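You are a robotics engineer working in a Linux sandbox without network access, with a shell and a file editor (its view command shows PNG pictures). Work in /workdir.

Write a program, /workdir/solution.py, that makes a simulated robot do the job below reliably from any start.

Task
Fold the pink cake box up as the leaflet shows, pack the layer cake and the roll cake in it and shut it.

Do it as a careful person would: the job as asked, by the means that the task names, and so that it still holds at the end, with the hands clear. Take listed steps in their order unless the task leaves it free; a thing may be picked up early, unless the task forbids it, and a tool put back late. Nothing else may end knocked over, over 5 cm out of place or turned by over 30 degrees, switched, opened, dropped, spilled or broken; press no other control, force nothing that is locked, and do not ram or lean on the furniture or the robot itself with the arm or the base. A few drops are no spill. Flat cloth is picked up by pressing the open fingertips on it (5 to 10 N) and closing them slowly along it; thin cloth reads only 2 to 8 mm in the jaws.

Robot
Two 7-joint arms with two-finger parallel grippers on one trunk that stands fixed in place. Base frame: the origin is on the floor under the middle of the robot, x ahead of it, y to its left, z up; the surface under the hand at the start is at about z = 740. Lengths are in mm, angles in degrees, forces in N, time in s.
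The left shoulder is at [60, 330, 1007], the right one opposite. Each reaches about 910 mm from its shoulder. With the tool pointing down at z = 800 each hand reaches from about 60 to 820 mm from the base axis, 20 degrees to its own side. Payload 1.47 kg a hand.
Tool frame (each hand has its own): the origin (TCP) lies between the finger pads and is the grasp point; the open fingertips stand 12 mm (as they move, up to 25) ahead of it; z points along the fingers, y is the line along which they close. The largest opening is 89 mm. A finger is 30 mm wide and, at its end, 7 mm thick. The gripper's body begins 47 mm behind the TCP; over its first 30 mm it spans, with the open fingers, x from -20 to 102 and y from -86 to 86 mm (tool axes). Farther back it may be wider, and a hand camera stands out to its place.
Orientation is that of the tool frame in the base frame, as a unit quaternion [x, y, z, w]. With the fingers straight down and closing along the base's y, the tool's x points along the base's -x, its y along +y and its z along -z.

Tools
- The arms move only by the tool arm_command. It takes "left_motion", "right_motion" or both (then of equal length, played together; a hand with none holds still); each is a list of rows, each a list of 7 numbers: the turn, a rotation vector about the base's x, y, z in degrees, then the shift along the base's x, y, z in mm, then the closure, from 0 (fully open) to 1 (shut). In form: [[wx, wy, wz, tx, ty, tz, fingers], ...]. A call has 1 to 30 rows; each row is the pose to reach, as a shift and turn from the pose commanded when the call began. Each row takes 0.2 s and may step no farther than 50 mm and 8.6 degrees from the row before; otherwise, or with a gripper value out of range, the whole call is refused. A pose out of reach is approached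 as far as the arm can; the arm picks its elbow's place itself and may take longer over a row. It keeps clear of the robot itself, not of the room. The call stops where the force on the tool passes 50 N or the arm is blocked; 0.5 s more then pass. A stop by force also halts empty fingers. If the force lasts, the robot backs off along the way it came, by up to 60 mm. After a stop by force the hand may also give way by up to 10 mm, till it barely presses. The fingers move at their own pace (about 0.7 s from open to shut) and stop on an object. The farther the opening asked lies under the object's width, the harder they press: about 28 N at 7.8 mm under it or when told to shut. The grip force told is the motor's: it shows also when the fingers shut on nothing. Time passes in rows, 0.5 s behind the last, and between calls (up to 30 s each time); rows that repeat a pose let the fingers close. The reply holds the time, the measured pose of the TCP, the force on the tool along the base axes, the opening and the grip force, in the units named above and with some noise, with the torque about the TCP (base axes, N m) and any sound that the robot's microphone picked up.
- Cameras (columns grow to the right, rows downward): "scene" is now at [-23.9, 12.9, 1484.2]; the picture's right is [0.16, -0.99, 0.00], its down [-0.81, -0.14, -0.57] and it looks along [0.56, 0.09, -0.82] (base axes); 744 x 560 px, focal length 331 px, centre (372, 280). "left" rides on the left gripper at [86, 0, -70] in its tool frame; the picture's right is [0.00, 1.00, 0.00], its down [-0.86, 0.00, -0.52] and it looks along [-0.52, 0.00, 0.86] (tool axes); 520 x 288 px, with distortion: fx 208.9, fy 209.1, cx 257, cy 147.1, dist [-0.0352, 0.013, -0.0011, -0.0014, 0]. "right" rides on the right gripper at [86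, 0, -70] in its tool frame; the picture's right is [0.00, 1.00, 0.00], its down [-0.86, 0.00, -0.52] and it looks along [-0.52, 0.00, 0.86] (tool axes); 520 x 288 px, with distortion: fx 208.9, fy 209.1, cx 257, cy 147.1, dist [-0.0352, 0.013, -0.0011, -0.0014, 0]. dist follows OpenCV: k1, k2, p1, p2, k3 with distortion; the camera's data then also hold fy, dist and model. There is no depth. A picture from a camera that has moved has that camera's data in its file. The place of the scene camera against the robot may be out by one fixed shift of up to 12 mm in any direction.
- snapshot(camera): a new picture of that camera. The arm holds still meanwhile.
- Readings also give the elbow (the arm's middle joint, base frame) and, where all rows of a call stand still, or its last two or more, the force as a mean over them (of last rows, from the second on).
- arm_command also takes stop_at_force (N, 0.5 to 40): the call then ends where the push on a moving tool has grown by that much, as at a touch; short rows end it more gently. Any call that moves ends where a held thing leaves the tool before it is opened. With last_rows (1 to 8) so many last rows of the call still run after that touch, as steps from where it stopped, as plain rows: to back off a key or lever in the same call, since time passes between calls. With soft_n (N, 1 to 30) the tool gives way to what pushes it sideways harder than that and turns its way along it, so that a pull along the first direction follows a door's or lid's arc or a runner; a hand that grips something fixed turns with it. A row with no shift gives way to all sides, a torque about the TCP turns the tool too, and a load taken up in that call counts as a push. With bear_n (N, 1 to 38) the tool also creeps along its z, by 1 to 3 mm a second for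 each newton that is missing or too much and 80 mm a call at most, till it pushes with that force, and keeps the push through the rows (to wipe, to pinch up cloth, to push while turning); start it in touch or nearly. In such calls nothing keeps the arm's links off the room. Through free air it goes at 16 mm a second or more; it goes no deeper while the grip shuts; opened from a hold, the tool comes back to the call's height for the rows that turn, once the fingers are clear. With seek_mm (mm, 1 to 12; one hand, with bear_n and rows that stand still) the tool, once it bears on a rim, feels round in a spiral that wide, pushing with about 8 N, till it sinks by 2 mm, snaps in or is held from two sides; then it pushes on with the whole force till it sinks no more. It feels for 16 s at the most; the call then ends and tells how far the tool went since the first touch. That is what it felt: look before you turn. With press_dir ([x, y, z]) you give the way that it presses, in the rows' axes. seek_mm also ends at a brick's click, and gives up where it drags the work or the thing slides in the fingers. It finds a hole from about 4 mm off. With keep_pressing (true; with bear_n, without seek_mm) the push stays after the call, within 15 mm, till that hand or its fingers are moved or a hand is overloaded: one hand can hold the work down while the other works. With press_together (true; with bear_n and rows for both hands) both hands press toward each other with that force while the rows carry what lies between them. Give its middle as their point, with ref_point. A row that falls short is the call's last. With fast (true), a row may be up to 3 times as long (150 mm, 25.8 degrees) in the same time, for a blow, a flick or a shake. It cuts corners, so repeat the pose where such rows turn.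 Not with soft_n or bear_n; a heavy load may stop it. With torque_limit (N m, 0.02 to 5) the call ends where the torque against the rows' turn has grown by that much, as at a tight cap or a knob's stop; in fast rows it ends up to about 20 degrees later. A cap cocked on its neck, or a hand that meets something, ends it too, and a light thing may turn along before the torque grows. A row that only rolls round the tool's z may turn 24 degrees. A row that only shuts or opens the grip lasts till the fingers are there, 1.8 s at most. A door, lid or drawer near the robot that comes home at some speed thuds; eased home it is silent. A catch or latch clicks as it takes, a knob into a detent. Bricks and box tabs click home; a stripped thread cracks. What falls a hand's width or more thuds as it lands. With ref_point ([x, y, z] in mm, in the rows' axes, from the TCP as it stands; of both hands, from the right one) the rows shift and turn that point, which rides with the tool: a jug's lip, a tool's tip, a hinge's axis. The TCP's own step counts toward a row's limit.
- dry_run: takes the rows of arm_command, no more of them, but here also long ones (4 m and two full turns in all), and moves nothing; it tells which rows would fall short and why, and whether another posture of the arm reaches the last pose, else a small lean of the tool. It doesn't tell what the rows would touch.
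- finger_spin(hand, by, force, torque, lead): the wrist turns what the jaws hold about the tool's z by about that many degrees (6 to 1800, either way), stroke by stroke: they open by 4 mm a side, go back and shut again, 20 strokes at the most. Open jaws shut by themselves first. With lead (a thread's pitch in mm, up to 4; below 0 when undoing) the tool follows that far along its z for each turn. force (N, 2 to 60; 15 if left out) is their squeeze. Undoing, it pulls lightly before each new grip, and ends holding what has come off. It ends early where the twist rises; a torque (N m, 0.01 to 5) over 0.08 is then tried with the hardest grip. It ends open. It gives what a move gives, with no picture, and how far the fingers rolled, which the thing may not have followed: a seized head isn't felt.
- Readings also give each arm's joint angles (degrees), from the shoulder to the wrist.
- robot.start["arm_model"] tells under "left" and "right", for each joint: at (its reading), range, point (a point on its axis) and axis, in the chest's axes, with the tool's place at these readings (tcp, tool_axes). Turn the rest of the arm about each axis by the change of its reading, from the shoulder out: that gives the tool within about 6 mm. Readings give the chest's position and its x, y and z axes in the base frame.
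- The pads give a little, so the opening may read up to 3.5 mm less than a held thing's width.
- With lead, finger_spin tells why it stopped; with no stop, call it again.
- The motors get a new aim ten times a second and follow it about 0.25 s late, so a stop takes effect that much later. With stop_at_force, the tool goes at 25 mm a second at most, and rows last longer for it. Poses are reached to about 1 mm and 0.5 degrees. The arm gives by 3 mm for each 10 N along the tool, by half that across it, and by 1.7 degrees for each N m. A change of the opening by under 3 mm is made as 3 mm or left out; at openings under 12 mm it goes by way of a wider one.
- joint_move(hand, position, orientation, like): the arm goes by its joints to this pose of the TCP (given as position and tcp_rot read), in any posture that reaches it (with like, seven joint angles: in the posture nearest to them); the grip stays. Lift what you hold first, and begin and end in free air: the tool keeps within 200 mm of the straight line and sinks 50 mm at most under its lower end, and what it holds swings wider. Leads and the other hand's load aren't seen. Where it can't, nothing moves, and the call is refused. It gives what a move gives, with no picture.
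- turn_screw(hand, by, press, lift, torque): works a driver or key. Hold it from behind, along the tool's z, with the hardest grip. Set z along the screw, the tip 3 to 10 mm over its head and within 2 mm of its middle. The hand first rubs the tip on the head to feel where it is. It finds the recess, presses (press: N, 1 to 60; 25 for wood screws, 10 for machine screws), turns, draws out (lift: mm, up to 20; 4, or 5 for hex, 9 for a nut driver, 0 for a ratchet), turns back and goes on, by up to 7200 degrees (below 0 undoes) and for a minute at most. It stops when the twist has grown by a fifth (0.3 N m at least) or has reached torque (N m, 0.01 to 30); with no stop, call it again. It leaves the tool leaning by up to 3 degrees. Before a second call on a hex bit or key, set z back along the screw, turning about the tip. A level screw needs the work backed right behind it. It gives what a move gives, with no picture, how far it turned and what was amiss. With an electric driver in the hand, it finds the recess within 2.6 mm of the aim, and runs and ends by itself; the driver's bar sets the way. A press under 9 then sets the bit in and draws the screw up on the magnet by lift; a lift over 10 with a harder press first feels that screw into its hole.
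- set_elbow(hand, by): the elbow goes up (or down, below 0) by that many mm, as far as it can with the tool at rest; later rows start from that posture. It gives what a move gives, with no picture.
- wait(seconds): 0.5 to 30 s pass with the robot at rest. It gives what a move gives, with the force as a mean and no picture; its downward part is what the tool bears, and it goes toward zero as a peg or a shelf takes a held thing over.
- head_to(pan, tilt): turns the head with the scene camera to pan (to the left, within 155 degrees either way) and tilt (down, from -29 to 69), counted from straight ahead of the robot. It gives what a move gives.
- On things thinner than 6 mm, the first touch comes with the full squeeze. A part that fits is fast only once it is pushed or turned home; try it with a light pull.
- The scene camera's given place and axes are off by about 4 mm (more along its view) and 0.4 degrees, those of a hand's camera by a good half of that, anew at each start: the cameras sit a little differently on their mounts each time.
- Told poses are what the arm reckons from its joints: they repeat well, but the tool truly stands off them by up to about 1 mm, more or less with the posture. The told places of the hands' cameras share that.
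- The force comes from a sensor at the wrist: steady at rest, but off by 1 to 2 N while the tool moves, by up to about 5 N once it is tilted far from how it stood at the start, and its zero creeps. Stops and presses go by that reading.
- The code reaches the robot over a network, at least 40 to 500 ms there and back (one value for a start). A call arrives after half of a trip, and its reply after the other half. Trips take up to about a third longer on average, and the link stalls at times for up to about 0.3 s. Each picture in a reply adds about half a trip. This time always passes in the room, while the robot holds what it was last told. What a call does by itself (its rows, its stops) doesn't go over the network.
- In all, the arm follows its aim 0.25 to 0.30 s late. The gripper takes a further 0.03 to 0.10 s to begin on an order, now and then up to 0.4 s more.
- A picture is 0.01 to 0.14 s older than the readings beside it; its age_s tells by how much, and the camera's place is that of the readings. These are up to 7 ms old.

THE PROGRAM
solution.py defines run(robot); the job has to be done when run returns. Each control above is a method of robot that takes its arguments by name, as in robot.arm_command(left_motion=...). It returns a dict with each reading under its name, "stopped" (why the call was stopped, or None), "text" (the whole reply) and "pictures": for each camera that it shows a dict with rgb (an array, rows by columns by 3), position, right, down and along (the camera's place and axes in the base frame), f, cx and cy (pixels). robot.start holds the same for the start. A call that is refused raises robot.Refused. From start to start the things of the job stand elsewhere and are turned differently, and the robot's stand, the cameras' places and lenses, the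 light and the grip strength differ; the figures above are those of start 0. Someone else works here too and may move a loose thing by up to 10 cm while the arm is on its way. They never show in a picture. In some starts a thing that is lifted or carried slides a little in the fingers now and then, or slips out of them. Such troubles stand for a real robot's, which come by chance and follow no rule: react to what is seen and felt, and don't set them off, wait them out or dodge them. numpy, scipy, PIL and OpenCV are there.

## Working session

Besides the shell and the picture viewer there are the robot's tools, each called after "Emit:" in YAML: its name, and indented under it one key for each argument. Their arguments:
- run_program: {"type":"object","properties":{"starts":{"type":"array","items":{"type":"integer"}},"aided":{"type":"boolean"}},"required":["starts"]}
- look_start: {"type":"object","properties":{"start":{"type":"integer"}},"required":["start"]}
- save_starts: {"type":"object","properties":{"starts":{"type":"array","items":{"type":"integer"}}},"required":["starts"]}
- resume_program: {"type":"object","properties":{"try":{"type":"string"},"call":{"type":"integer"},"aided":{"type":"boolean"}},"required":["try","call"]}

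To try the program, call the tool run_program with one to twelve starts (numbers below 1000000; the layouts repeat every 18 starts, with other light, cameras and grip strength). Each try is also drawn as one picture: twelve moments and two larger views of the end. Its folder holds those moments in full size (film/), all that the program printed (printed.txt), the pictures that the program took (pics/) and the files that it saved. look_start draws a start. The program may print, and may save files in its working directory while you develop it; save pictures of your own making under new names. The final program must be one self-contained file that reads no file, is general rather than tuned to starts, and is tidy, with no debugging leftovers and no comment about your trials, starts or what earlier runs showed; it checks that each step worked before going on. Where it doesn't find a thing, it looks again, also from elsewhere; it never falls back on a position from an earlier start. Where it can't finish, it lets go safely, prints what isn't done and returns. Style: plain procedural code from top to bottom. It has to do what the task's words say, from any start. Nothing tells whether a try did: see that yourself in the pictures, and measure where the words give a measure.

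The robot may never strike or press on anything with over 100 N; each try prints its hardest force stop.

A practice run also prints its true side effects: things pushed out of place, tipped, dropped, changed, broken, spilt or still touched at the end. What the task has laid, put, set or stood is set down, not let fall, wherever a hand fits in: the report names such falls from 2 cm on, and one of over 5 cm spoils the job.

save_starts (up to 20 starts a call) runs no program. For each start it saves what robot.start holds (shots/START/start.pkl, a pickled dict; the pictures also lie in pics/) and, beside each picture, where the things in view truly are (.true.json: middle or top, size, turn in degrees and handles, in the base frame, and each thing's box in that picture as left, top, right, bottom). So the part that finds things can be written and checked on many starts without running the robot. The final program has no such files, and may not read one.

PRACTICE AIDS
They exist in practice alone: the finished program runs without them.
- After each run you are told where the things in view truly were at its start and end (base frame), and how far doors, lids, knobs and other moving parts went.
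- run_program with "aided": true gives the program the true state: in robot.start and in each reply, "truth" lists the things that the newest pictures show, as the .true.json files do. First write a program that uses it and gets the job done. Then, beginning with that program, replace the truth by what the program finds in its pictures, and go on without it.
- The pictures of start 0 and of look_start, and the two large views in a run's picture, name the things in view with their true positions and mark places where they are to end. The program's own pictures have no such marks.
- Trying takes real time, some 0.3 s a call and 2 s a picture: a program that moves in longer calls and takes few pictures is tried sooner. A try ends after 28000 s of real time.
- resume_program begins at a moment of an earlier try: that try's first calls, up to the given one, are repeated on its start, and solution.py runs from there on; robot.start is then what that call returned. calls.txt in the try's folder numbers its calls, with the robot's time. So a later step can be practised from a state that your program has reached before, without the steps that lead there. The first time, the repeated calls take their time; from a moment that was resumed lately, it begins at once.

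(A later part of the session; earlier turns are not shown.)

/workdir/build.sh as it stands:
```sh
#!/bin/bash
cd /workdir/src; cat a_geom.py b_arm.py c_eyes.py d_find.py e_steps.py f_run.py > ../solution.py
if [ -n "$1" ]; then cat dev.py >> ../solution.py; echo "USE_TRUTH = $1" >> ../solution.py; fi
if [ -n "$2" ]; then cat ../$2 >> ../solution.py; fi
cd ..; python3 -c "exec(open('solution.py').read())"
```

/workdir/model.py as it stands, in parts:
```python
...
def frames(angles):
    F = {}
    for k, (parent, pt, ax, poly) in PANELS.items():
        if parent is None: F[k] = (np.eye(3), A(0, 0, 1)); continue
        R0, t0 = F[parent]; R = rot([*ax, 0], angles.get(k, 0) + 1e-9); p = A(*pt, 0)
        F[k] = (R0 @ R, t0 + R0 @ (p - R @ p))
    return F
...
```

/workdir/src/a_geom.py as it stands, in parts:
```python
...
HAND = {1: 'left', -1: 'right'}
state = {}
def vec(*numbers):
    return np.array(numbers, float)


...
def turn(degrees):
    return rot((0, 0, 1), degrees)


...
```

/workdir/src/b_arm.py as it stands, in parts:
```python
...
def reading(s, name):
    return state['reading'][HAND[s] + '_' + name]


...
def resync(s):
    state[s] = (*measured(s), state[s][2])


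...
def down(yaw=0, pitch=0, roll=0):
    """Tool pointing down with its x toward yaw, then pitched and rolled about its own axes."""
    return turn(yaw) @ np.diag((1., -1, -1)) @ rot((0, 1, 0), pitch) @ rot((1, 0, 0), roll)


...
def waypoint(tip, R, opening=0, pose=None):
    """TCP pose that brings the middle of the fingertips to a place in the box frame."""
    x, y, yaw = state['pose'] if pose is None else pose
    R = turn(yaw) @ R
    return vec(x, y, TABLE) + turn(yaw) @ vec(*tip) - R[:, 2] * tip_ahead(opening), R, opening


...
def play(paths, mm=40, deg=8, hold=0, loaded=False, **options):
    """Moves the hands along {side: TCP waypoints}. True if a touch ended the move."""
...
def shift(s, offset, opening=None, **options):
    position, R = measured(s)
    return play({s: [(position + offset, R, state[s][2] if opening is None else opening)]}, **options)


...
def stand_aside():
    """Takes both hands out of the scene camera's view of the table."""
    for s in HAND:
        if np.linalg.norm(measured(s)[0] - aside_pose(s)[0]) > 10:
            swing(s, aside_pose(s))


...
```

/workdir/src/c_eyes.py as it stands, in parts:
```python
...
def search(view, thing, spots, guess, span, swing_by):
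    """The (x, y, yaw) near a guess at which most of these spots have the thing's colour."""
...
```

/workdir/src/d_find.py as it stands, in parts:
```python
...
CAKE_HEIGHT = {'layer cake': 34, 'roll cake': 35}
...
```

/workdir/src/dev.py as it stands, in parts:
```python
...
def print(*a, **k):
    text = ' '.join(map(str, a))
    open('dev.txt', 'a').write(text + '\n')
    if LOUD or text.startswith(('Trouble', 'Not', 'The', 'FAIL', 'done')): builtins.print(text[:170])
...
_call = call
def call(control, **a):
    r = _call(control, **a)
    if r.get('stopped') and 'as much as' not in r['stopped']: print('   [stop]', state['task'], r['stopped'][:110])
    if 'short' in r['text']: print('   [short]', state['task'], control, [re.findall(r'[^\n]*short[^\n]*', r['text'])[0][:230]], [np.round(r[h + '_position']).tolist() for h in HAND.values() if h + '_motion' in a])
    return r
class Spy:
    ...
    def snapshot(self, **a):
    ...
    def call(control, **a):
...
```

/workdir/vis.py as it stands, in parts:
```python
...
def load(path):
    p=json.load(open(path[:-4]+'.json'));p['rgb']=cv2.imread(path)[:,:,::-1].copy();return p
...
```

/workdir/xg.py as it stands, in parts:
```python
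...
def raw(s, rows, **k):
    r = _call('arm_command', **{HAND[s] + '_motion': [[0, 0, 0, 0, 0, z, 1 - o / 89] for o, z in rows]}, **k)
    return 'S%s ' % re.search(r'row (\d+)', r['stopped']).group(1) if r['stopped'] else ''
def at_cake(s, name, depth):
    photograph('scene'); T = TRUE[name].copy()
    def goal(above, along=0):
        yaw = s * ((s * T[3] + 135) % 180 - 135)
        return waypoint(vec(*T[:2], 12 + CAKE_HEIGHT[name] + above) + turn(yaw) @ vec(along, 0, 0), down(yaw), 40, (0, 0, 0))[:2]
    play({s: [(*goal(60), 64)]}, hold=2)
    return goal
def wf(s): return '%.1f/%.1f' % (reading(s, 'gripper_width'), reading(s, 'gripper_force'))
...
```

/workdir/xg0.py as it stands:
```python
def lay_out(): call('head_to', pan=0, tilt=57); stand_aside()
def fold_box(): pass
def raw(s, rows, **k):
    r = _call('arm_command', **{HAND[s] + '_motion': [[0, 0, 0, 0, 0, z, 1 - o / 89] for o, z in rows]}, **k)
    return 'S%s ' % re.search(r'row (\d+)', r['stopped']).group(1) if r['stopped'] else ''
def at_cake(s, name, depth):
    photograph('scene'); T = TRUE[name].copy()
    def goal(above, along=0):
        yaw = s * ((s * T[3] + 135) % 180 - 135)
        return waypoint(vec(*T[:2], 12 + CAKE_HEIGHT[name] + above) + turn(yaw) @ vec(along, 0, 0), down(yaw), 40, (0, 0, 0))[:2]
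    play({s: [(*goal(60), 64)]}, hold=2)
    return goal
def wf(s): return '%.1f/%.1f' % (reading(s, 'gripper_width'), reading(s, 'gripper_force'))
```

```bash
cd /workdir; r=$(ls -d runs/* | tail -1); cat $r/dev.txt | cut -c1-330; grep -c . $r/calls.txt; sed -n 30,48p $r/calls.txt; python3 - <<E
import pickle, numpy as np, cv2
o = pickle.load(open('$r/frames.pkl','rb'))
im = np.vstack([np.hstack([o[i][2][0][0] for i in (0,2,4,6)]), np.hstack([p[0] for p in o[8][2][:4]])])
cv2.imwrite('tmp/m.png', im[..., ::-1])
E
```

```text
38 1 1.1 38.9/1.6 ... 2.9 38.4/1.6
38  0.8 38.4/3.1 ... 2.6 38.4/2.8
38  1.3 37.9/2.4 ... 3.1 37.9/2.7
38  1.4 38.9/1.5 ... 3.2 38.9/1.4
38  1.3 38.4/2.0 ... 3.2 38.4/1.9
38  0.8 37.9/3.7 ... 2.6 37.9/2.8
38  1.3 38.9/2.4 ... 3.1 38.9/2.2
38  0.8 38.9/2.3 ... 2.6 38.4/1.2
38  1.3 37.9/2.7 ... 3.1 37.9/2.8
35  1.3 36.5/3.4 ... 3.1 36.5/4.0
35  1.3 36.5/4.2 ... 3.1 36.7/4.0
35  1.3 36.0/3.7 ... 3.1 36.0/3.1
35  1.3 36.5/4.0 ... 3.1 36.5/3.5
35  1.3 35.5/3.8 ... 3.2 35.5/4.5
35  1.3 36.0/4.2 ... 3.1 36.0/3.9
35  1.4 36.5/4.2 ... 3.2 36.5/3.5
35  1.6 36.5/2.7 ... 3.4 36.0/3.8
35  1.3 36.5/3.5 ... 3.1 36.5/3.6
The box is folded, packed and shut.
229
30 37.5 s arm_command
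31 37.6 s snapshot
32 37.7 s snapshot
33 37.8 s snapshot
34 37.9 s snapshot
35 38.0 s snapshot
36 38.0 s snapshot
37 38.1 s snapshot
38 38.2 s snapshot
39 39.3 s wait
40 40.7 s arm_command
41 41.5 s arm_command
42 41.5 s snapshot
43 41.6 s snapshot
44 41.7 s snapshot
45 41.8 s snapshot
46 41.9 s snapshot
47 42.0 s snapshot
48 42.1 s snapshot
```

View /workdir/tmp/m.png

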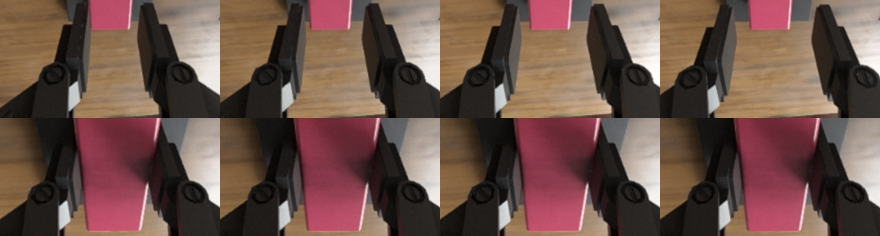

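```bash
cd /workdir && r=$(ls -d runs/* | tail -1); cat > tmp/fr.py <<E
import pickle, numpy as np, cv2, sys
o = pickle.load(open(sys.argv[1] + '/frames.pkl','rb'))
g = lambda im: cv2.resize(np.float32(im).mean(2), None, fx=4, fy=4, interpolation=cv2.INTER_CUBIC)
ref = g(o[2][2][0][0])
T = [ref[4*66:4*88, 4*(x-10):4*(x+10)] for x in (268-220, 401-220)]
def span(im):
    im = g(im); xs = []
    for k, t in enumerate(T):
        m = cv2.matchTemplate(im[4*58:4*98, 440*k:440*k+440], t, cv2.TM_CCOEFF_NORMED); y, x = np.unravel_index(m.argmax(), m.shape); xs.append(x + 440*k)
    return (xs[1] - xs[0]) / 4
cal = np.array([(span(c[2][0][0]), c[1]) for c in o if c[0] == 'cal']); p = np.polyfit(*cal.T, 1); print(np.round(np.polyval(p, cal[:, 0]) - cal[:, 1], 1))
for w, a, pics in o:
    if w != 'cal': print(w, a, '|', ' '.join('%.1f' % np.polyval(p, span(q[0])) for q in pics))
E
python3 tmp/fr.py $r
```

```text
[ 0.1 -0.  -0.1  0.  -0.1  0.1  0. ]
38 1 1.1 38.9/1.6 ... 2.9 38.4/1.6 | 38.6 38.6 38.6 38.6 38.6 38.6 38.6 38.6
38  0.8 38.4/3.1 ... 2.6 38.4/2.8 | 38.6 38.5 38.4 38.4 38.4 38.4 38.4 38.4
38  1.3 37.9/2.4 ... 3.1 37.9/2.7 | 38.0 38.0 38.0 37.9 38.0 38.1 38.1 38.1
38  1.4 38.9/1.5 ... 3.2 38.9/1.4 | 38.7 38.7 38.7 38.6 38.7 38.7 38.7 38.7
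38  1.3 38.4/2.0 ... 3.2 38.4/1.9 | 38.5 38.4 38.4 38.4 38.4 38.4 38.4 38.4
38  0.8 37.9/3.7 ... 2.6 37.9/2.8 | 38.1 37.8 37.8 37.8 37.9 37.9 37.8 37.8
38  1.3 38.9/2.4 ... 3.1 38.9/2.2 | 38.7 38.7 38.7 38.7 38.7 38.7 38.7 38.7
38  0.8 38.9/2.3 ... 2.6 38.4/1.2 | 38.6 38.6 38.7 38.5 38.4 38.5 38.4 38.4
38  1.3 37.9/2.7 ... 3.1 37.9/2.8 | 37.9 37.9 37.9 37.9 37.9 38.0 37.9 37.9
35  1.3 36.5/3.4 ... 3.1 36.5/4.0 | 36.1 36.0 36.1 36.0 36.0 36.0 36.0 36.1
35  1.3 36.5/4.2 ... 3.1 36.7/4.0 | 36.4 36.5 36.4 36.4 36.4 36.4 36.4 36.5
35  1.3 36.0/3.7 ... 3.1 36.0/3.1 | 36.0 35.9 35.9 35.9 35.9 36.0 35.9 35.9
35  1.3 36.5/4.0 ... 3.1 36.5/3.5 | 36.2 36.2 36.2 36.2 36.2 36.2 36.2 36.2
35  1.3 35.5/3.8 ... 3.2 35.5/4.5 | 35.5 35.5 35.4 35.5 35.4 35.4 35.5 35.4
35  1.3 36.0/4.2 ... 3.1 36.0/3.9 | 35.9 35.9 35.9 35.9 35.9 35.9 35.9 35.9
35  1.4 36.5/4.2 ... 3.2 36.5/3.5 | 36.2 36.2 36.2 36.2 36.2 36.2 36.2 36.2
35  1.6 36.5/2.7 ... 3.4 36.0/3.8 | 35.8 36.0 36.0 36.0 36.0 35.9 35.8 35.8
35  1.3 36.5/3.5 ... 3.1 36.5/3.6 | 36.1 36.1 36.1 36.1 36.2 36.2 36.2 36.2
```

```bash
cd /workdir && cat >> xg0.py <<'E'
def rawv(s, rows):
    r = _call('arm_command', **{HAND[s] + '_motion': [[0, 0, 0, 0, 0, z, 1 - o / 89] for o, z in rows]})
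    return 'S' + re.search(r'row (\d+)', r['stopped']).group(1) if r['stopped'] else ''
def trial_series(s, name, depth, ways, rounds, adapt=True):
    rng = np.random.default_rng(int(abs(state['reading']['right_position'][0] * 10))); goal = at_cake(s, name, depth); w0 = 42.0; out = []
    for n in range(rounds):
      for k, way in ways.items():
        call('wait', seconds=0.5); t = state['reading']['truth']; t = t.get('things', t) if isinstance(t, dict) else t
        c = next(x for x in t if x['name'] == name); yaw = s * ((s * c['yaw'] + 135) % 180 - 135)
        P = vec(*c['centre'][:2], 12 + CAKE_HEIGHT[name] - depth) + turn(yaw) @ vec(0, rng.uniform(-1.5, 1.5), 0)
        p, R, _ = waypoint(P, down(yaw + rng.uniform(-1.5, 1.5)), 40, (0, 0, 0))
        play({s: [(p, R, 50)]}, hold=2, mm=25)
        S, w = way(s, w0); resync(s)
        S += rawv(s, [(w, 5), (w, 10), (w, 15)] + [(w, 15)] * 4).lower(); ws = []
        for j in range(3):
            ws.append((reading(s, 'gripper_width'), reading(s, 'gripper_force')))
            if j < 2: S += rawv(s, [(w, 0)]).lower()
        t = state['reading']['truth']; t = t.get('things', t) if isinstance(t, dict) else t
        up = next(x for x in t if x['name'] == name)['centre'][2] - c['centre'][2]
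        W, F = np.mean(ws, 0); est = W + F / 0.6
        out.append('%s%s%s:%.1f/%.0f' % (k, S, '' if up > 11 else '!', F, est))
        if adapt and est < w0 - 1.6: w0 = est + 0.5
        resync(s); _call('arm_command', **{HAND[s] + '_motion': [[0, 0, 0, *((p - state[s][0]) * f).tolist(), 1 - w / 89] for f in (0.4, 0.7, 0.95)]})
        raw(s, [(50, 0)]); resync(s); state[s] = (*state[s][:2], 50)
      if w0 < 31: break
    print(name, ' '.join(out))
    shift(s, vec(0, 0, 80), 56)
E
cat xg0.py > xg.py; cat >> xg.py <<'E'
def direct(d): return lambda s, w0: (rawv(s, [(w0 - d, -0.5)] * 8), w0 - d)
def back(d): return lambda s, w0: (rawv(s, [(w0 - d - 3.1, -2)] + [(w0 - d, -0.5)] * 7), w0 - d)
def pack_and_shut():
  for s, name, depth in ((1, 'layer cake', 25), (-1, 'roll cake', 22)):
    trial_series(s, name, depth, dict(A=direct(6.5), B=direct(8), C=direct(9.5), G=back(7)), 10)
  stand_aside(); call('head_to', pan=150, tilt=-20)
E
./build.sh False xg.py
```

```text
(no output)
```

Emit:
run_program:
  starts: [4,7,1,6]
  aided: true

```text
start 4: the program ran to its end; ended at 496 s after 300 calls; force stops 0; side effects: layer cake broken; roll cake broken; picture: runs/091_start4/film.png
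truly, at the start (base frame, mm): pink cake box middle [562.0, -28.0, 741.0], turned -108.0 degrees; layer cake middle [671.0, 388.0, 769.0], turned -150.0 degrees; pink cake box inside top [566.0, -29.0, 742.0], turned -108.0 degrees; roll cake middle [711.0, -298.0, 769.0], turned -155.0 degrees; pink cake box left front ear middle [513.0, 116.0, 741.0], turned to -0.0 degrees (shut 90.0, open 0.0); pink cake box front wall middle [474.0, 1.0, 741.0], turned to 0.0 degrees (shut 90.0, open 0.0); pink cake box left outer wall middle [601.0, 91.0, 741.0], turned to 0.0 degrees (shut 90.0, open 0.0); pink cake box left wall top middle [610.0, 121.0, 741.0], turned to 0.0 degrees (shut 90.0, open 0.0); pink cake box left inner wall middle [620.0, 150.0, 741.0], turned to 0.0 degrees (shut 90.0, open 0.0); pink cake box right front ear middle [438.0, -115.0, 741.0], turned to -0.0 degrees (shut 90.0, open 0.0); pink cake box left back ear middle [686.0, 60.0, 741.0], turned to 0.0 degrees (shut 90.0, open 0.0); pink cake box back wall middle [650.0, -57.0, 741.0], turned to -0.0 degrees (shut 90.0, open 0.0); pink cake box right outer wall middle [523.0, -147.0, 741.0], turned to 0.0 degrees (shut 90.0, open 0.0); pink cake box right wall top middle [513.0, -176.0, 741.0], turned to 0.0 degrees (shut 90.0, open 0.0); black work board middle [671.0, 388.0, 746.0], turned -150.0 degrees
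truly, at the end (base frame, mm): pink cake box middle [562.0, -28.0, 741.0], turned -108.0 degrees; layer cake middle [673.0, 390.0, 769.0], turned -150.0 degrees; pink cake box inside top [566.0, -29.0, 742.0], turned -108.0 degrees; roll cake middle [709.0, -289.0, 769.0], turned -153.0 degrees; pink cake box right inner wall middle [504.0, -206.0, 741.0], turned to 0.0 degrees (shut 90.0, open 0.0); pink cake box right wall top middle [513.0, -176.0, 741.0], turned to 0.0 degrees (shut 90.0, open 0.0); pink cake box right front ear middle [438.0, -115.0, 741.0], turned to -0.0 degrees (shut 90.0, open 0.0); black work board middle [671.0, 388.0, 746.0], turned -150.0 degrees; pink cake box right outer wall middle [523.0, -147.0, 741.0], turned to 0.0 degrees (shut 90.0, open 0.0)
truly, parts that move: pink cake box left front ear turns from 90 (shut) to 0 (open) degrees: -0 at the start, -0 to -0 on the way, -0 at the end; pink cake box front wall turns from 90 (shut) to 0 (open) degrees: 0 at the start, 0 to 0 on the way, 0 at the end; pink cake box left outer wall turns from 90 (shut) to 0 (open) degrees: 0 at the start, 0 to 0 on the way, 0 at the end; pink cake box left wall top turns from 90 (shut) to 0 (open) degrees: 0 at the start, 0 to 0 on the way, 0 at the end; pink cake box left inner wall turns from 90 (shut) to 0 (open) degrees: 0 at the start, 0 to 0 on the way, 0 at the end; pink cake box right front ear turns from 90 (shut) to 0 (open) degrees: -0 at the start, -0 to -0 on the way, -0 at the end; pink cake box left back ear turns from 90 (shut) to 0 (open) degrees: 0 at the start, 0 to 0 on the way, 0 at the end; pink cake box back wall turns from 90 (shut) to 0 (open) degrees: -0 at the start, -0 to -0 on the way, -0 at the end
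The box is folded, packed and shut.

start 7: the program ran to its end; ended at 861 s after 652 calls; force stops 0; side effects: layer cake broken; picture: runs/091_start7/film.png
truly, at the start (base frame, mm): pink cake box middle [517.0, -22.0, 741.0], turned -125.0 degrees; layer cake middle [707.0, 318.0, 769.0], turned -7.0 degrees; pink cake box inside top [521.0, -24.0, 742.0], turned -125.0 degrees; roll cake middle [695.0, -264.0, 771.0], turned -152.0 degrees; bread plate middle [520.0, -1050.0, 795.0], turned 0.0 degrees; noodle dough middle [749.0, -1021.0, 799.0], turned 0.0 degrees; dough plate middle [750.0, -1020.0, 795.0], turned 0.0 degrees
truly, at the end (base frame, mm): pink cake box middle [517.0, -22.0, 741.0], turned -125.0 degrees; layer cake middle [704.0, 283.0, 769.0], turned -11.0 degrees; pink cake box right inner wall middle [411.0, -176.0, 741.0], turned to -0.0 degrees (shut 90.0, open 0.0); pink cake box right wall top middle [428.0, -150.0, 741.0], turned to -0.0 degrees (shut 90.0, open 0.0); pink cake box right outer wall middle [446.0, -125.0, 741.0], turned to 0.1 degrees (shut 90.0, open 0.0)
truly, parts that move: pink cake box right inner wall turns from 90 (shut) to 0 (open) degrees: -0 at the start, -0 to -0 on the way, -0 at the end; pink cake box right wall top turns from 90 (shut) to 0 (open) degrees: -0 at the start, -0 to -0 on the way, -0 at the end; pink cake box right back ear turns from 90 (shut) to 0 (open) degrees: 0 at the start, 0 to 0.1 on the way, 0.1 at the end; pink cake box right outer wall turns from 90 (shut) to 0 (open) degrees: 0.1 at the start, 0.1 to 0.1 on the way, 0.1 at the end; pink cake box left inner wall turns from 90 (shut) to 0 (open) degrees: -0 at the start, -0 to -0 on the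 way, -0 at the end; pink cake box left wall top turns from 90 (shut) to 0 (open) degrees: -0 at the start, -0 to -0 on the way, -0 at the end; pink cake box left outer wall turns from 90 (shut) to 0 (open) degrees: -0 at the start, -0 to -0 on the way, -0 at the end; pink cake box left front ear turns from 90 (shut) to 0 (open) degrees: -0 at the start, -0 to -0 on the way, -0 at the end
The box is folded, packed and shut.

start 1: the program ran to its end; ended at 903 s after 652 calls; force stops 0; side effects: none; picture: runs/091_start1/film.png
truly, at the start (base frame, mm): pink cake box middle [550.0, -13.0, 741.0], turned -92.0 degrees; layer cake middle [731.0, 365.0, 769.0], turned -19.0 degrees; pink cake box inside top [554.0, -13.0, 742.0], turned -92.0 degrees; roll cake middle [679.0, -310.0, 769.0], turned -159.0 degrees
truly, at the end (base frame, mm): pink cake box middle [550.0, -13.0, 741.0], turned -92.0 degrees; pink cake box left front ear middle [464.0, 112.0, 741.0], turned to -0.0 degrees (shut 90.0, open 0.0); pink cake box left inner wall middle [557.0, 174.0, 741.0], turned to 0.0 degrees (shut 90.0, open 0.0)
truly, parts that move: pink cake box left front ear turns from 90 (shut) to 0 (open) degrees: -0 at the start, -0 to -0 on the way, -0 at the end; pink cake box left inner wall turns from 90 (shut) to 0 (open) degrees: 0 at the start, 0 to 0 on the way, 0 at the end; pink cake box right inner wall turns from 90 (shut) to 0 (open) degrees: 0 at the start, 0 to 0 on the way, 0 at the end; pink cake box right front ear turns from 90 (shut) to 0 (open) degrees: -0 at the start, -0 to -0 on the way, -0 at the end; pink cake box right wall top turns from 90 (shut) to 0 (open) degrees: 0 at the start, 0 to 0 on the way, 0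 at the end; pink cake box left back ear turns from 90 (shut) to 0 (open) degrees: 0 at the start, 0 to 0 on the way, 0 at the end; pink cake box left lid wing turns from 90 (shut) to 0 (open) degrees: 0 at the start, 0 to 0 on the way, 0 at the end; pink cake box left wall top turns from 90 (shut) to 0 (open) degrees: 0 at the start, 0 to 0 on the way, 0 at the end
The box is folded, packed and shut.

start 6: the program ran to its end; ended at 234 s after 140 calls; force stops 0; side effects: layer cake broken; roll cake broken; picture: runs/091_start6/film.png
truly, at the start (base frame, mm): pink cake box middle [547.0, 90.0, 741.0], turned -106.0 degrees; layer cake middle [638.0, 435.0, 769.0], turned -50.0 degrees; pink cake box inside top [550.0, 88.0, 742.0], turned -106.0 degrees; roll cake middle [618.0, -220.0, 769.0], turned -93.0 degrees; pink cake box right inner wall middle [495.0, -90.0, 741.0], turned to 0.0 degrees (shut 90.0, open 0.0); pink cake box right wall top middle [503.0, -61.0, 741.0], turned to 0.0 degrees (shut 90.0, open 0.0); pink cake box left front ear middle [493.0, 232.0, 741.0], turned to -0.0 degrees (shut 90.0, open 0.0); pink cake box right outer wall middle [512.0, -31.0, 741.0], turned to 0.0 degrees (shut 90.0, open 0.0); pink cake box right front ear middle [425.0, -2.0, 741.0], turned to -0.0 degrees (shut 90.0, open 0.0); pink cake box left inner wall middle [598.0, 269.0, 741.0], turned to 0.0 degrees (shut 90.0, open 0.0); pink cake box left wall top middle [590.0, 240.0, 741.0], turned to 0.0 degrees (shut 90.0, open 0.0); pink cake box left outer wall middle [581.0, 210.0, 741.0], turned to 0.0 degrees (shut 90.0, open 0.0); red work board middle [618.0, -220.0, 746.0], turned -93.0 degrees; pink cake box right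 back ear middle [600.0, -53.0, 741.0], turned to 0.0 degrees (shut 90.0, open 0.0); black work board middle [638.0, 435.0, 746.0], turned -50.0 degrees; pink cake box front wall middle [458.0, 115.0, 741.0], turned to 0.0 degrees (shut 90.0, open 0.0)
truly, at the end (base frame, mm): pink cake box middle [547.0, 90.0, 741.0], turned -106.0 degrees; layer cake middle [638.0, 434.0, 769.0], turned -51.0 degrees; pink cake box inside top [550.0, 88.0, 742.0], turned -106.0 degrees; roll cake middle [619.0, -219.0, 769.0], turned -92.0 degrees; pink cake box left front ear middle [493.0, 232.0, 741.0], turned to -0.0 degrees (shut 90.0, open 0.0); black work board middle [638.0, 435.0, 746.0], turned -50.0 degrees; pink cake box left inner wall middle [598.0, 269.0, 741.0], turned to 0.0 degrees (shut 90.0, open 0.0); pink cake box left wall top middle [590.0, 240.0, 741.0], turned to 0.0 degrees (shut 90.0, open 0.0); pink cake box left outer wall middle [581.0, 210.0, 741.0], turned to 0.0 degrees (shut 90.0, open 0.0); pink cake box front wall middle [458.0, 115.0, 741.0], turned to 0.0 degrees (shut 90.0, open 0.0)
truly, parts that move: pink cake box right inner wall turns from 90 (shut) to 0 (open) degrees: 0 at the start, 0 to 0 on the way, 0 at the end; pink cake box right wall top turns from 90 (shut) to 0 (open) degrees: 0 at the start, 0 to 0 on the way, 0 at the end; pink cake box left front ear turns from 90 (shut) to 0 (open) degrees: -0 at the start, -0 to -0 on the way, -0 at the end; pink cake box right outer wall turns from 90 (shut) to 0 (open) degrees: 0 at the start, 0 to 0 on the way, 0 at the end; pink cake box right front ear turns from 90 (shut) to 0 (open) degrees: -0 at the start, -0 to -0 on the way, -0 at the end; pink cake box left inner wall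 turns from 90 (shut) to 0 (open) degrees: 0 at the start, 0 to 0 on the way, 0 at the end; pink cake box left wall top turns from 90 (shut) to 0 (open) degrees: 0 at the start, 0 to 0 on the way, 0 at the end; pink cake box left outer wall turns from 90 (shut) to 0 (open) degrees: 0 at the start, 0 to 0 on the way, 0 at the end
The box is folded, packed and shut.
```

```bash
cd /workdir; for r in runs/091*; do echo == $r; cat $r/dev.txt | cut -c1-700; done
```

```text
== runs/091_start1
layer cake A:2.7/41 B:4.1/42 C:5.6/44 G:3.4/42 A:3.0/41 B:3.3/41 C:5.2/43 G:3.2/41 A:2.6/41 B:4.3/42 C:5.5/44 G:3.1/42 A:3.1/42 B:4.1/42 C:5.6/44 G:3.0/41 A:2.7/41 B:3.4/41 C:5.6/44 G:3.5/42 A:2.2/40 B:4.3/42 C:5.6/44 G:2.9/41 A:3.3/42 B:3.7/42 C:5.2/43 G:2.9/41 A:2.7/41 B:3.6/42 C:5.1/43 G:2.7/41 A:2.9/41 B:3.4/41 C:5.2/43 G:2.8/41 A:3.0/42 B:3.3/41 C:5.4/44 G:3.0/41
roll cake As7:2.5/41 B:4.1/42 C:5.5/44 G:2.8/41 A:2.9/41 B:3.6/41 C:5.3/44 G:3.5/42 A:2.7/41 B:4.3/42 C:5.5/44 G:2.9/41 A:3.0/41 B:3.6/42 C:5.0/43 G:2.8/41 A:3.2/42 B:3.6/42 C:4.9/43 G:3.0/41 A:3.1/42 B:3.7/42 C:4.9/43 G:3.4/42 A:3.1/42 B:4.1/42 C:5.3/44 G:2.9/41 A:3.0/41 B:3.6/42 C:5.1/43 G:2.7/41 A:3.3/42 B:3.5/41 C:5.1/43 G:3.0/42 A:2.8/41 B:3.4/41 C:5.1/43 G:3.0/42
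The box is folded, packed and shut.
== runs/091_start4
layer cake AS5!:0.9/38 B:6.0/41 C:7.7/43 G:3.9/39 A:3.8/39 BS7:2.0/34 C:9.2/43 G:1.5/30
roll cake A:4.5/43 B:4.1/43 C:6.0/44 G:3.0/41 A:3.7/42 B:4.3/43 C:5.5/44 G:3.7/42 A:2.8/41 BS5:1.6/37 C:8.6/45 G:1.9/34 A:3.9/36 B:6.2/39 C:9.4/43 G:2.6/33 A:4.0/34 B:4.8/35 C:7.0/38 G:3.8/34 AS5:3.0/32 B:6.6/36 C:5.9/35 G:2.7/32 A:3.7/33 BS8:3.8/32 C:5.9/34 G:2.1/29
The box is folded, packed and shut.
== runs/091_start6
layer cake A:4.7/43 BS6!:0.8/36 C:8.2/42 Gs1!:2.5/34 AS6!:2.6/32 BS8:1.7/28 C:11.2/40 G:5.7/32
roll cake A:5.1/43 B:4.0/42 C:5.7/43 G:3.5/41 A:2.4/40 B:5.2/43 CS7s3!:1.9/35 G:0.9/30
The box is folded, packed and shut.
== runs/091_start7
layer cake A:3.6/42 B:4.4/43 C:5.6/44 G:3.0/41 A:3.0/42 B:3.8/42 C:6.2/44 G:3.5/42 A:3.3/42 B:5.0/43 C:6.2/45 G:3.2/42 A:3.1/42 B:4.6/42 C:6.1/45 G:3.9/42 A:3.2/41 B:4.0/42 C:5.3/43 G:3.2/41 A:3.2/41 B:3.8/42 C:6.6/45 G:3.4/42 A:3.0/41 B:3.7/42 C:6.1/44 G:3.2/41 A:3.3/42 Bs7!:0.7/35 C:9.1/44 G:5.1/38 A:4.2/38 B:5.8/40 C:8.9/44 G:4.7/38 A:4.1/37 B:6.4/40 C:9.2/44 G:5.5/39
roll cake A:3.6/42 B:3.8/42 C:5.6/44 G:3.1/41 A:3.4/41 B:3.9/42 C:5.1/43 G:2.2/39 A:3.2/39 B:4.8/40 C:7.0/43 G:3.8/39 A:3.2/39 B:5.2/41 C:6.4/42 G:4.0/40 A:3.4/39 B:4.0/40 C:6.6/43 G:3.0/39 A!:3.2/39 B:4.9/41 C:7.0/43 G:3.4/39 A:3.1/39 B:5.2/41 C:6.5/43 G:5.6/41 A:3.4/39 B:4.1/40 C:6.2/42 G:3.7/39 A:3.5/39 B:5.0/40 C:6.3/42 G:3.7/39 A:3.6/39 B:4.3/40 C:6.5/43 G:3.2/39
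The box is folded, packed and shut.
```

```bash
cd /workdir && python3 - <<'E'
import glob, re, numpy as np
for r in sorted(glob.glob('runs/083_*') + glob.glob('runs/076_*') + glob.glob('runs/091_*')):
    C = [l.split() for l in open(r + '/calls.txt') if l.strip()[:1].isdigit()]
    t = np.array([float(c[1]) for c in C]); d = np.diff(t); k = [c[3] for c in C][1:]
    snap = [x for x, n, p in zip(d, k, [c[3] for c in C]) if n == 'snapshot' and p != 'snapshot']
    D = open(r + '/dev.txt').read()
    print(r[5:], 'snap %.2f' % np.median(snap), 'shut', re.findall(r'shut (\d+)', D), 'stops', len(re.findall(r'\[stop\] pack', D)), 'other left-tool stops', len(re.findall(r'\[stop\] (?!pack).*left the tool', D)))
E
cat runs/091_start6/calls.txt | sed -n 5,40p | tr '\n' ';'
```

```text
076_start0 snap 0.05 shut [] stops 0 other left-tool stops 0
076_start1 snap 0.10 shut ['22', '23'] stops 0 other left-tool stops 0
076_start2 snap 0.20 shut ['20', '23'] stops 0 other left-tool stops 0
076_start4 snap 0.40 shut ['20', '20'] stops 0 other left-tool stops 0
076_start5 snap 0.20 shut ['21', '22'] stops 0 other left-tool stops 2
076_start8 snap 0.20 shut ['18', '21'] stops 0 other left-tool stops 1
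083_start0 snap 0.10 shut ['22', '18'] stops 1 other left-tool stops 0
083_start10 snap 0.30 shut ['18', '22'] stops 2 other left-tool stops 0
083_start11 snap 0.10 shut ['18', '20'] stops 2 other left-tool stops 0
083_start12 snap 0.15 shut ['23', '23'] stops 2 other left-tool stops 0
083_start13 snap 0.10 shut ['23', '20'] stops 0 other left-tool stops 0
083_start14 snap 0.20 shut ['16', '17'] stops 0 other left-tool stops 0
083_start15 snap 0.30 shut ['23', '23'] stops 0 other left-tool stops 0
083_start16 snap 0.30 shut [] stops 0 other left-tool stops 0
083_start3 snap 0.30 shut ['20', '19'] stops 0 other left-tool stops 0
083_start6 snap 0.30 shut ['21', '22'] stops 1 other left-tool stops 0
083_start7 snap 0.10 shut ['22', '18'] stops 0 other left-tool stops 0
083_start9 snap 0.10 shut ['19', '20'] stops 1 other left-tool stops 0
091_start1 snap 0.10 shut [] stops 0 other left-tool stops 0
091_start4 snap 0.40 shut [] stops 0 other left-tool stops 0
091_start6 snap 0.30 shut [] stops 0 other left-tool stops 0
091_start7 snap 0.00 shut [] stops 0 other left-tool stops 0
5 12.2 s arm_command;6 13.6 s wait;7 15.6 s arm_command;8 18.5 s arm_command;9 20.7 s arm_command;10 21.8 s arm_command;11 22.9 s arm_command;12 24.3 s arm_command;13 25.6 s arm_command;14 26.9 s wait;15 28.4 s arm_command;16 30.7 s arm_command;17 33.0 s arm_command;18 34.0 s arm_command;19 35.1 s arm_command;20 37.1 s arm_command;21 38.4 s arm_command;22 39.7 s wait;23 41.1 s arm_command;24 43.8 s arm_command;25 46.1 s arm_command;26 47.1 s arm_command;27 48.2 s arm_command;28 49.8 s arm_command;29 51.1 s arm_command;30 52.4 s wait;31 53.9 s arm_command;32 57.0 s arm_command;33 59.8 s arm_command;34 60.7 s arm_command;35 61.8 s arm_command;36 63.9 s arm_command;37 65.1 s arm_command;38 66.4 s wait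;39 67.9 s arm_command;40 69.9 s arm_command;
```

```bash
cd /workdir && cat xg0.py > xg.py; cat >> xg.py <<'E'
def pack_and_shut():
    s, name, depth = 1, 'layer cake', 25; R = state['robot'].robot; out = []
    goal = at_cake(s, name, depth)
    def snap(): p = R.snapshot(camera='left')['pictures']['left']; return p['rgb'][170:, 150:370].copy(), p.get('age_s')
    for o in (30, 33, 36, 39, 42, 45, 48):
        play({s: [(*goal(60), o + 10)]}, hold=2); play({s: [(*goal(60), o)]}, hold=2); out.append(('cal', reading(s, 'gripper_width'), [snap()]))
    play({s: [(*goal(60), 64)]}); play({s: [(*goal(-depth), 64)]}, mm=25)
    for w in [36.5] * 8 + [35] * 8:
        play({s: [(*goal(-depth), 48)]}, hold=3); t = state['reading']['time_s']
        S = raw(s, [(w, 0)]); a = '%s %.1f %s' % (S, state['reading']['time_s'] - t, wf(s))
        pics = [snap() for _ in range(10)]
        call('wait', seconds=0.5); resync(s); a += ' ... %.1f %s' % (state['reading']['time_s'] - t, wf(s))
        out.append((w, a, pics))
    pickle.dump(out, open('frames.pkl', 'wb'))
    play({s: [(*goal(-depth), 56)]}, hold=3); play({s: [(*goal(60), 56)]})
    stand_aside(); call('head_to', pan=150, tilt=-20)
E
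./build.sh False xg.py
```

```text
(no output)
```

Emit:
run_program:
  starts: [6,11]
  aided: true

```text
start 6: the program ran to its end; ended at 202 s after 240 calls; force stops 0; side effects: layer cake broken; picture: runs/092_start6/film.png
truly, at the start (base frame, mm): pink cake box middle [547.0, 90.0, 741.0], turned -106.0 degrees; layer cake middle [638.0, 435.0, 769.0], turned -50.0 degrees; pink cake box inside top [550.0, 88.0, 742.0], turned -106.0 degrees; roll cake middle [618.0, -220.0, 769.0], turned -93.0 degrees; pink cake box right inner wall middle [495.0, -90.0, 741.0], turned to 0.0 degrees (shut 90.0, open 0.0); pink cake box right wall top middle [503.0, -61.0, 741.0], turned to 0.0 degrees (shut 90.0, open 0.0); pink cake box left front ear middle [493.0, 232.0, 741.0], turned to -0.0 degrees (shut 90.0, open 0.0); pink cake box right outer wall middle [512.0, -31.0, 741.0], turned to 0.0 degrees (shut 90.0, open 0.0); pink cake box right front ear middle [425.0, -2.0, 741.0], turned to -0.0 degrees (shut 90.0, open 0.0); pink cake box left inner wall middle [598.0, 269.0, 741.0], turned to 0.0 degrees (shut 90.0, open 0.0); pink cake box left wall top middle [590.0, 240.0, 741.0], turned to 0.0 degrees (shut 90.0, open 0.0); pink cake box left outer wall middle [581.0, 210.0, 741.0], turned to 0.0 degrees (shut 90.0, open 0.0); red work board middle [618.0, -220.0, 746.0], turned -93.0 degrees; pink cake box right back ear middle [600.0, -53.0, 741.0], turned to 0.0 degrees (shut 90.0, open 0.0); black work board middle [638.0, 435.0, 746.0], turned -50.0 degrees; pink cake box front wall middle [458.0, 115.0, 741.0], turned to 0.0 degrees (shut 90.0, open 0.0)
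truly, at the end (base frame, mm): layer cake middle [638.0, 434.0, 769.0], turned -50.0 degrees; black work board middle [638.0, 435.0, 746.0], turned -50.0 degrees; pink cake box left inner wall middle [598.0, 269.0, 741.0], turned to 0.0 degrees (shut 90.0, open 0.0)
truly, parts that move: pink cake box right inner wall turns from 90 (shut) to 0 (open) degrees: 0 at the start, 0 to 0 on the way, 0 at the end; pink cake box right wall top turns from 90 (shut) to 0 (open) degrees: 0 at the start, 0 to 0 on the way, 0 at the end; pink cake box left front ear turns from 90 (shut) to 0 (open) degrees: -0 at the start, -0 to -0 on the way, -0 at the end; pink cake box right outer wall turns from 90 (shut) to 0 (open) degrees: 0 at the start, 0 to 0 on the way, 0 at the end; pink cake box right front ear turns from 90 (shut) to 0 (open) degrees: -0 at the start, -0 to -0 on the way, -0 at the end; pink cake box left inner wall turns from 90 (shut) to 0 (open) degrees: 0 at the start, 0 to 0 on the way, 0 at the end; pink cake box left wall top turns from 90 (shut) to 0 (open) degrees: 0 at the start, 0 to 0 on the way, 0 at the end; pink cake box left outer wall turns from 90 (shut) to 0 (open) degrees: 0 at the start, 0 to 0 on the way, 0 at the end
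The box is folded, packed and shut.

start 11: the program ran to its end; ended at 114 s after 240 calls; force stops 0; side effects: layer cake broken; picture: runs/092_start11/film.png
truly, at the start (base frame, mm): pink cake box middle [448.0, -61.0, 741.0], turned -58.0 degrees; layer cake middle [550.0, 293.0, 769.0], turned 99.0 degrees; pink cake box inside top [451.0, -59.0, 742.0], turned -58.0 degrees; roll cake middle [561.0, -373.0, 769.0], turned 14.0 degrees; pink cake box left back ear middle [461.0, 91.0, 741.0], turned to 0.0 degrees (shut 90.0, open 0.0); pink cake box left lid wing middle [548.0, 131.0, 741.0], turned to 0.0 degrees (shut 90.0, open 0.0); pink cake box left outer wall middle [382.0, 45.0, 741.0], turned to 0.0 degrees (shut 90.0, open 0.0); pink cake box right front ear middle [435.0, -212.0, 741.0], turned to -0.0 degrees (shut 90.0, open 0.0); pink cake box left wall top middle [365.0, 72.0, 741.0], turned to 0.0 degrees (shut 90.0, open 0.0); pink cake box back wall middle [526.0, -12.0, 741.0], turned to -0.0 degrees (shut 90.0, open 0.0); pink cake box left inner wall middle [349.0, 98.0, 741.0], turned to 0.0 degrees (shut 90.0, open 0.0); pink cake box lid middle [604.0, 37.0, 741.0], turned to 0.0 degrees (shut 90.0, open 0.0); pink cake box right inner wall middle [547.0, -219.0, 741.0], turned to 0.0 degrees (shut 90.0, open 0.0); pink cake box right wall top middle [530.0, -193.0, 741.0], turned to 0.0 degrees (shut 90.0, open 0.0); pink cake box right outer wall middle [514.0, -167.0, 741.0], turned to 0.0 degrees (shut 90.0, open 0.0); red work board middle [561.0, -373.0, 746.0], turned 14.0 degrees
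truly, at the end (base frame, mm): pink cake box middle [448.0, -61.0, 741.0], turned -58.0 degrees; layer cake middle [550.0, 294.0, 769.0], turned 99.0 degrees; pink cake box right front ear middle [435.0, -212.0, 741.0], turned to -0.0 degrees (shut 90.0, open 0.0); black work board middle [550.0, 293.0, 746.0], turned 99.0 degrees; pink cake box front wall middle [369.0, -109.0, 741.0], turned to 0.0 degrees (shut 90.0, open 0.0)
truly, parts that move: pink cake box left back ear turns from 90 (shut) to 0 (open) degrees: 0 at the start, 0 to 0 on the way, 0 at the end; pink cake box left lid wing turns from 90 (shut) to 0 (open) degrees: 0 at the start, 0 to 0 on the way, 0 at the end; pink cake box left outer wall turns from 90 (shut) to 0 (open) degrees: 0 at the start, 0 to 0 on the way, 0 at the end; pink cake box right front ear turns from 90 (shut) to 0 (open) degrees: -0 at the start, -0 to -0 on the way, -0 at the end; pink cake box left wall top turns from 90 (shut) to 0 (open) degrees: 0 at the start, 0 to 0 on the way, 0 at the end; pink cake box back wall turns from 90 (shut) to 0 (open) degrees: -0 at the start, -0 to -0 on the way, -0 at the end; pink cake box left inner wall turns from 90 (shut) to 0 (open) degrees: 0 at the start, 0 to 0 on the way, 0 at the end; pink cake box lid turns from 90 (shut) to 0 (open) degrees: 0 at the start, 0 to 0 on the way, 0 at the end
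The box is folded, packed and shut.
```

```bash
cd /workdir; for r in runs/092*; do echo == $r; python3 tmp/fr.py $r; done
```

```text
== runs/092_start11
[-0.1  0.2 -0.1  0.2 -0.3 -0.1  0.2]
36.5  1.0 37.1/3.1 ... 3.0 37.1/3.1 | 36.9 36.9 36.8 36.8 36.8 36.8 36.8 36.9 36.8 36.8
36.5  1.2 36.7/2.8 ... 3.3 36.7/2.7 | 36.8 36.8 36.8 36.8 36.8 36.8 36.8 36.8 36.8 36.8
36.5  1.2 35.5/3.6 ... 3.2 35.9/4.1 | 35.6 35.6 35.6 35.6 35.6 35.6 35.6 35.6 35.6 35.6
36.5 S1  1.5 36.7/1.1 ... 3.5 36.7/1.1 | 36.7 36.7 36.7 36.7 36.6 36.6 36.6 36.6 36.6 36.6
36.5  1.0 35.5/1.3 ... 3.0 35.5/1.4 | 35.6 35.6 35.6 35.6 35.6 35.5 35.6 35.5 35.6 35.6
36.5 S1  1.3 36.3/2.5 ... 3.2 35.9/1.7 | 36.3 36.3 36.2 36.1 36.0 36.0 35.9 35.8 35.8 35.8
36.5  1.0 36.3/2.0 ... 3.0 36.3/1.6 | 36.4 36.4 36.4 36.4 36.4 36.4 36.4 36.4 36.4 36.4
36.5  1.2 35.9/1.0 ... 3.3 35.9/1.5 | 35.8 35.9 35.8 35.8 35.8 35.9 35.9 36.0 36.0 35.9
35 S1  1.6 35.9/0.5 ... 3.5 35.5/0.9 | 35.6 35.6 35.6 35.6 35.6 35.6 35.6 35.6 35.6 35.6
35  1.0 35.1/1.1 ... 3.0 35.1/1.0 | 34.9 35.0 34.9 35.0 34.9 34.9 35.0 34.9 34.9 35.0
35  1.2 34.7/1.8 ... 3.1 34.7/1.5 | 34.6 34.6 34.6 34.6 34.6 34.5 34.6 34.6 34.6 34.6
35  1.0 35.1/1.6 ... 2.9 35.1/0.6 | 35.0 35.0 34.9 34.9 34.9 34.9 34.9 34.9 34.9 34.9
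35  1.2 34.7/1.6 ... 3.2 34.7/1.2 | 34.6 34.6 34.6 34.6 34.6 34.5 34.6 34.6 34.6 34.6
35  1.0 35.1/0.9 ... 3.0 35.1/1.6 | 35.0 34.9 35.0 34.9 34.9 34.9 34.9 34.9 34.9 34.9
35  1.2 34.7/1.8 ... 3.1 34.7/2.0 | 34.8 34.7 34.7 34.8 34.8 34.7 34.7 34.7 34.8 34.7
35  1.2 35.1/0.8 ... 3.2 35.1/1.0 | 35.1 35.1 35.2 35.1 35.1 35.1 35.2 35.1 35.1 35.1
== runs/092_start6
[ 0.   0.2 -0.3  0.1 -0.3  0.   0.2]
36.5  1.5 36.7/2.6 ... 7.7 36.7/2.4 | 36.8 36.8 36.8 36.8 36.8 36.8 36.8 36.8 36.8 36.8
36.5  1.4 34.7/5.4 ... 7.7 34.7/4.7 | 34.8 34.8 34.8 34.8 34.8 34.8 34.8 34.8 34.8 34.8
36.5 S1  1.8 36.7/0.1 ... 8.1 36.7/0.8 | 36.8 36.8 36.8 36.8 36.8 36.8 36.8 36.8 36.8 36.8
36.5 S1  1.9 38.1/0.0 ... 8.1 35.7/0.8 | 37.7 37.7 36.1 35.5 35.4 35.4 35.4 35.4 35.4 35.4
36.5 S1  1.6 36.4/0.7 ... 7.9 36.4/0.6 | 36.5 36.4 36.4 36.4 36.4 36.4 36.4 36.4 36.4 36.4
36.5  1.5 35.4/1.5 ... 7.7 35.4/1.4 | 34.9 34.9 35.0 35.0 34.9 35.0 35.0 34.9 34.9 34.9
36.5  1.2 36.4/0.9 ... 7.5 36.4/1.0 | 36.1 36.1 36.1 36.1 36.1 36.1 36.1 36.1 36.1 36.1
36.5  1.3 36.4/0.8 ... 7.5 36.4/1.2 | 36.4 36.4 36.4 36.4 36.4 36.4 36.4 36.4 36.4 36.4
35  1.3 35.4/1.8 ... 7.5 35.4/1.2 | 35.0 35.1 35.0 35.0 35.1 35.0 35.0 35.0 35.0 35.0
35 S1  1.8 35.7/0.3 ... 8.0 35.7/0.7 | 35.5 35.5 35.5 35.5 35.5 35.5 35.5 35.5 35.5 35.5
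35  1.3 35.4/1.3 ... 7.5 35.4/1.1 | 35.0 35.0 35.0 34.9 35.0 35.0 35.0 35.0 35.0 35.0
35  1.4 34.3/1.5 ... 7.7 34.3/1.2 | 34.2 34.2 34.1 34.2 34.1 34.2 34.1 34.1 34.1 34.1
35 S1  1.8 35.7/0.7 ... 8.0 35.7/0.8 | 35.5 35.5 35.5 35.5 35.5 35.5 35.5 35.5 35.5 35.5
35  1.2 34.7/0.9 ... 7.5 34.7/1.0 | 34.9 34.9 34.9 35.0 35.0 35.0 35.0 35.0 35.0 34.9
35 S1  1.9 35.4/0.3 ... 8.1 35.4/0.1 | 35.0 35.0 35.0 35.0 34.9 35.0 34.9 35.0 35.0 34.9
35  1.3 31.6/16.1 ... 7.5 35.4/0.4 | 35.4 35.2 35.2 35.2 35.2 35.2 35.1 35.1 35.2 35.2
```

```bash
cd /workdir
cat xg0.py > xg.py; cat >> xg.py <<'E'
def direct(d): return lambda s, w0: (rawv(s, [(w0 - d, -0.5)] * 8), w0 - d)
def eased(d, z): return lambda s, w0: (rawv(s, [(w0 - d, z)] + [(w0 - d + 1.4, -0.5)] * 7), w0 - d + 1.4)
def slide(d):
    def way(s, w0):
        p, R, _ = state[s]; w = w0 - d
        play({s: [(p + (0, 0, 35), R, 50)]}); play({s: [(p + (0, 0, 35), R, 22)]}, hold=1); play({s: [(p + (0, 0, 35), R, w)]}, hold=1)
        return rawv(s, [(w, -3 * k) for k in range(1, 13)] + [(w, -36)] * 6), w
    return way
def pack_and_shut():
  for s, name, depth in ((1, 'layer cake', 25), (-1, 'roll cake', 22)):
    trial_series(s, name, depth, dict(H=eased(6.5, -0.5), I=eased(6.5, -3)), 10)
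    trial_series(s, name, depth, dict(J=slide(6.5)), 10)
  stand_aside(); call('head_to', pan=150, tilt=-20)
E
./build.sh False xg.py
```

```text
(no output)
```

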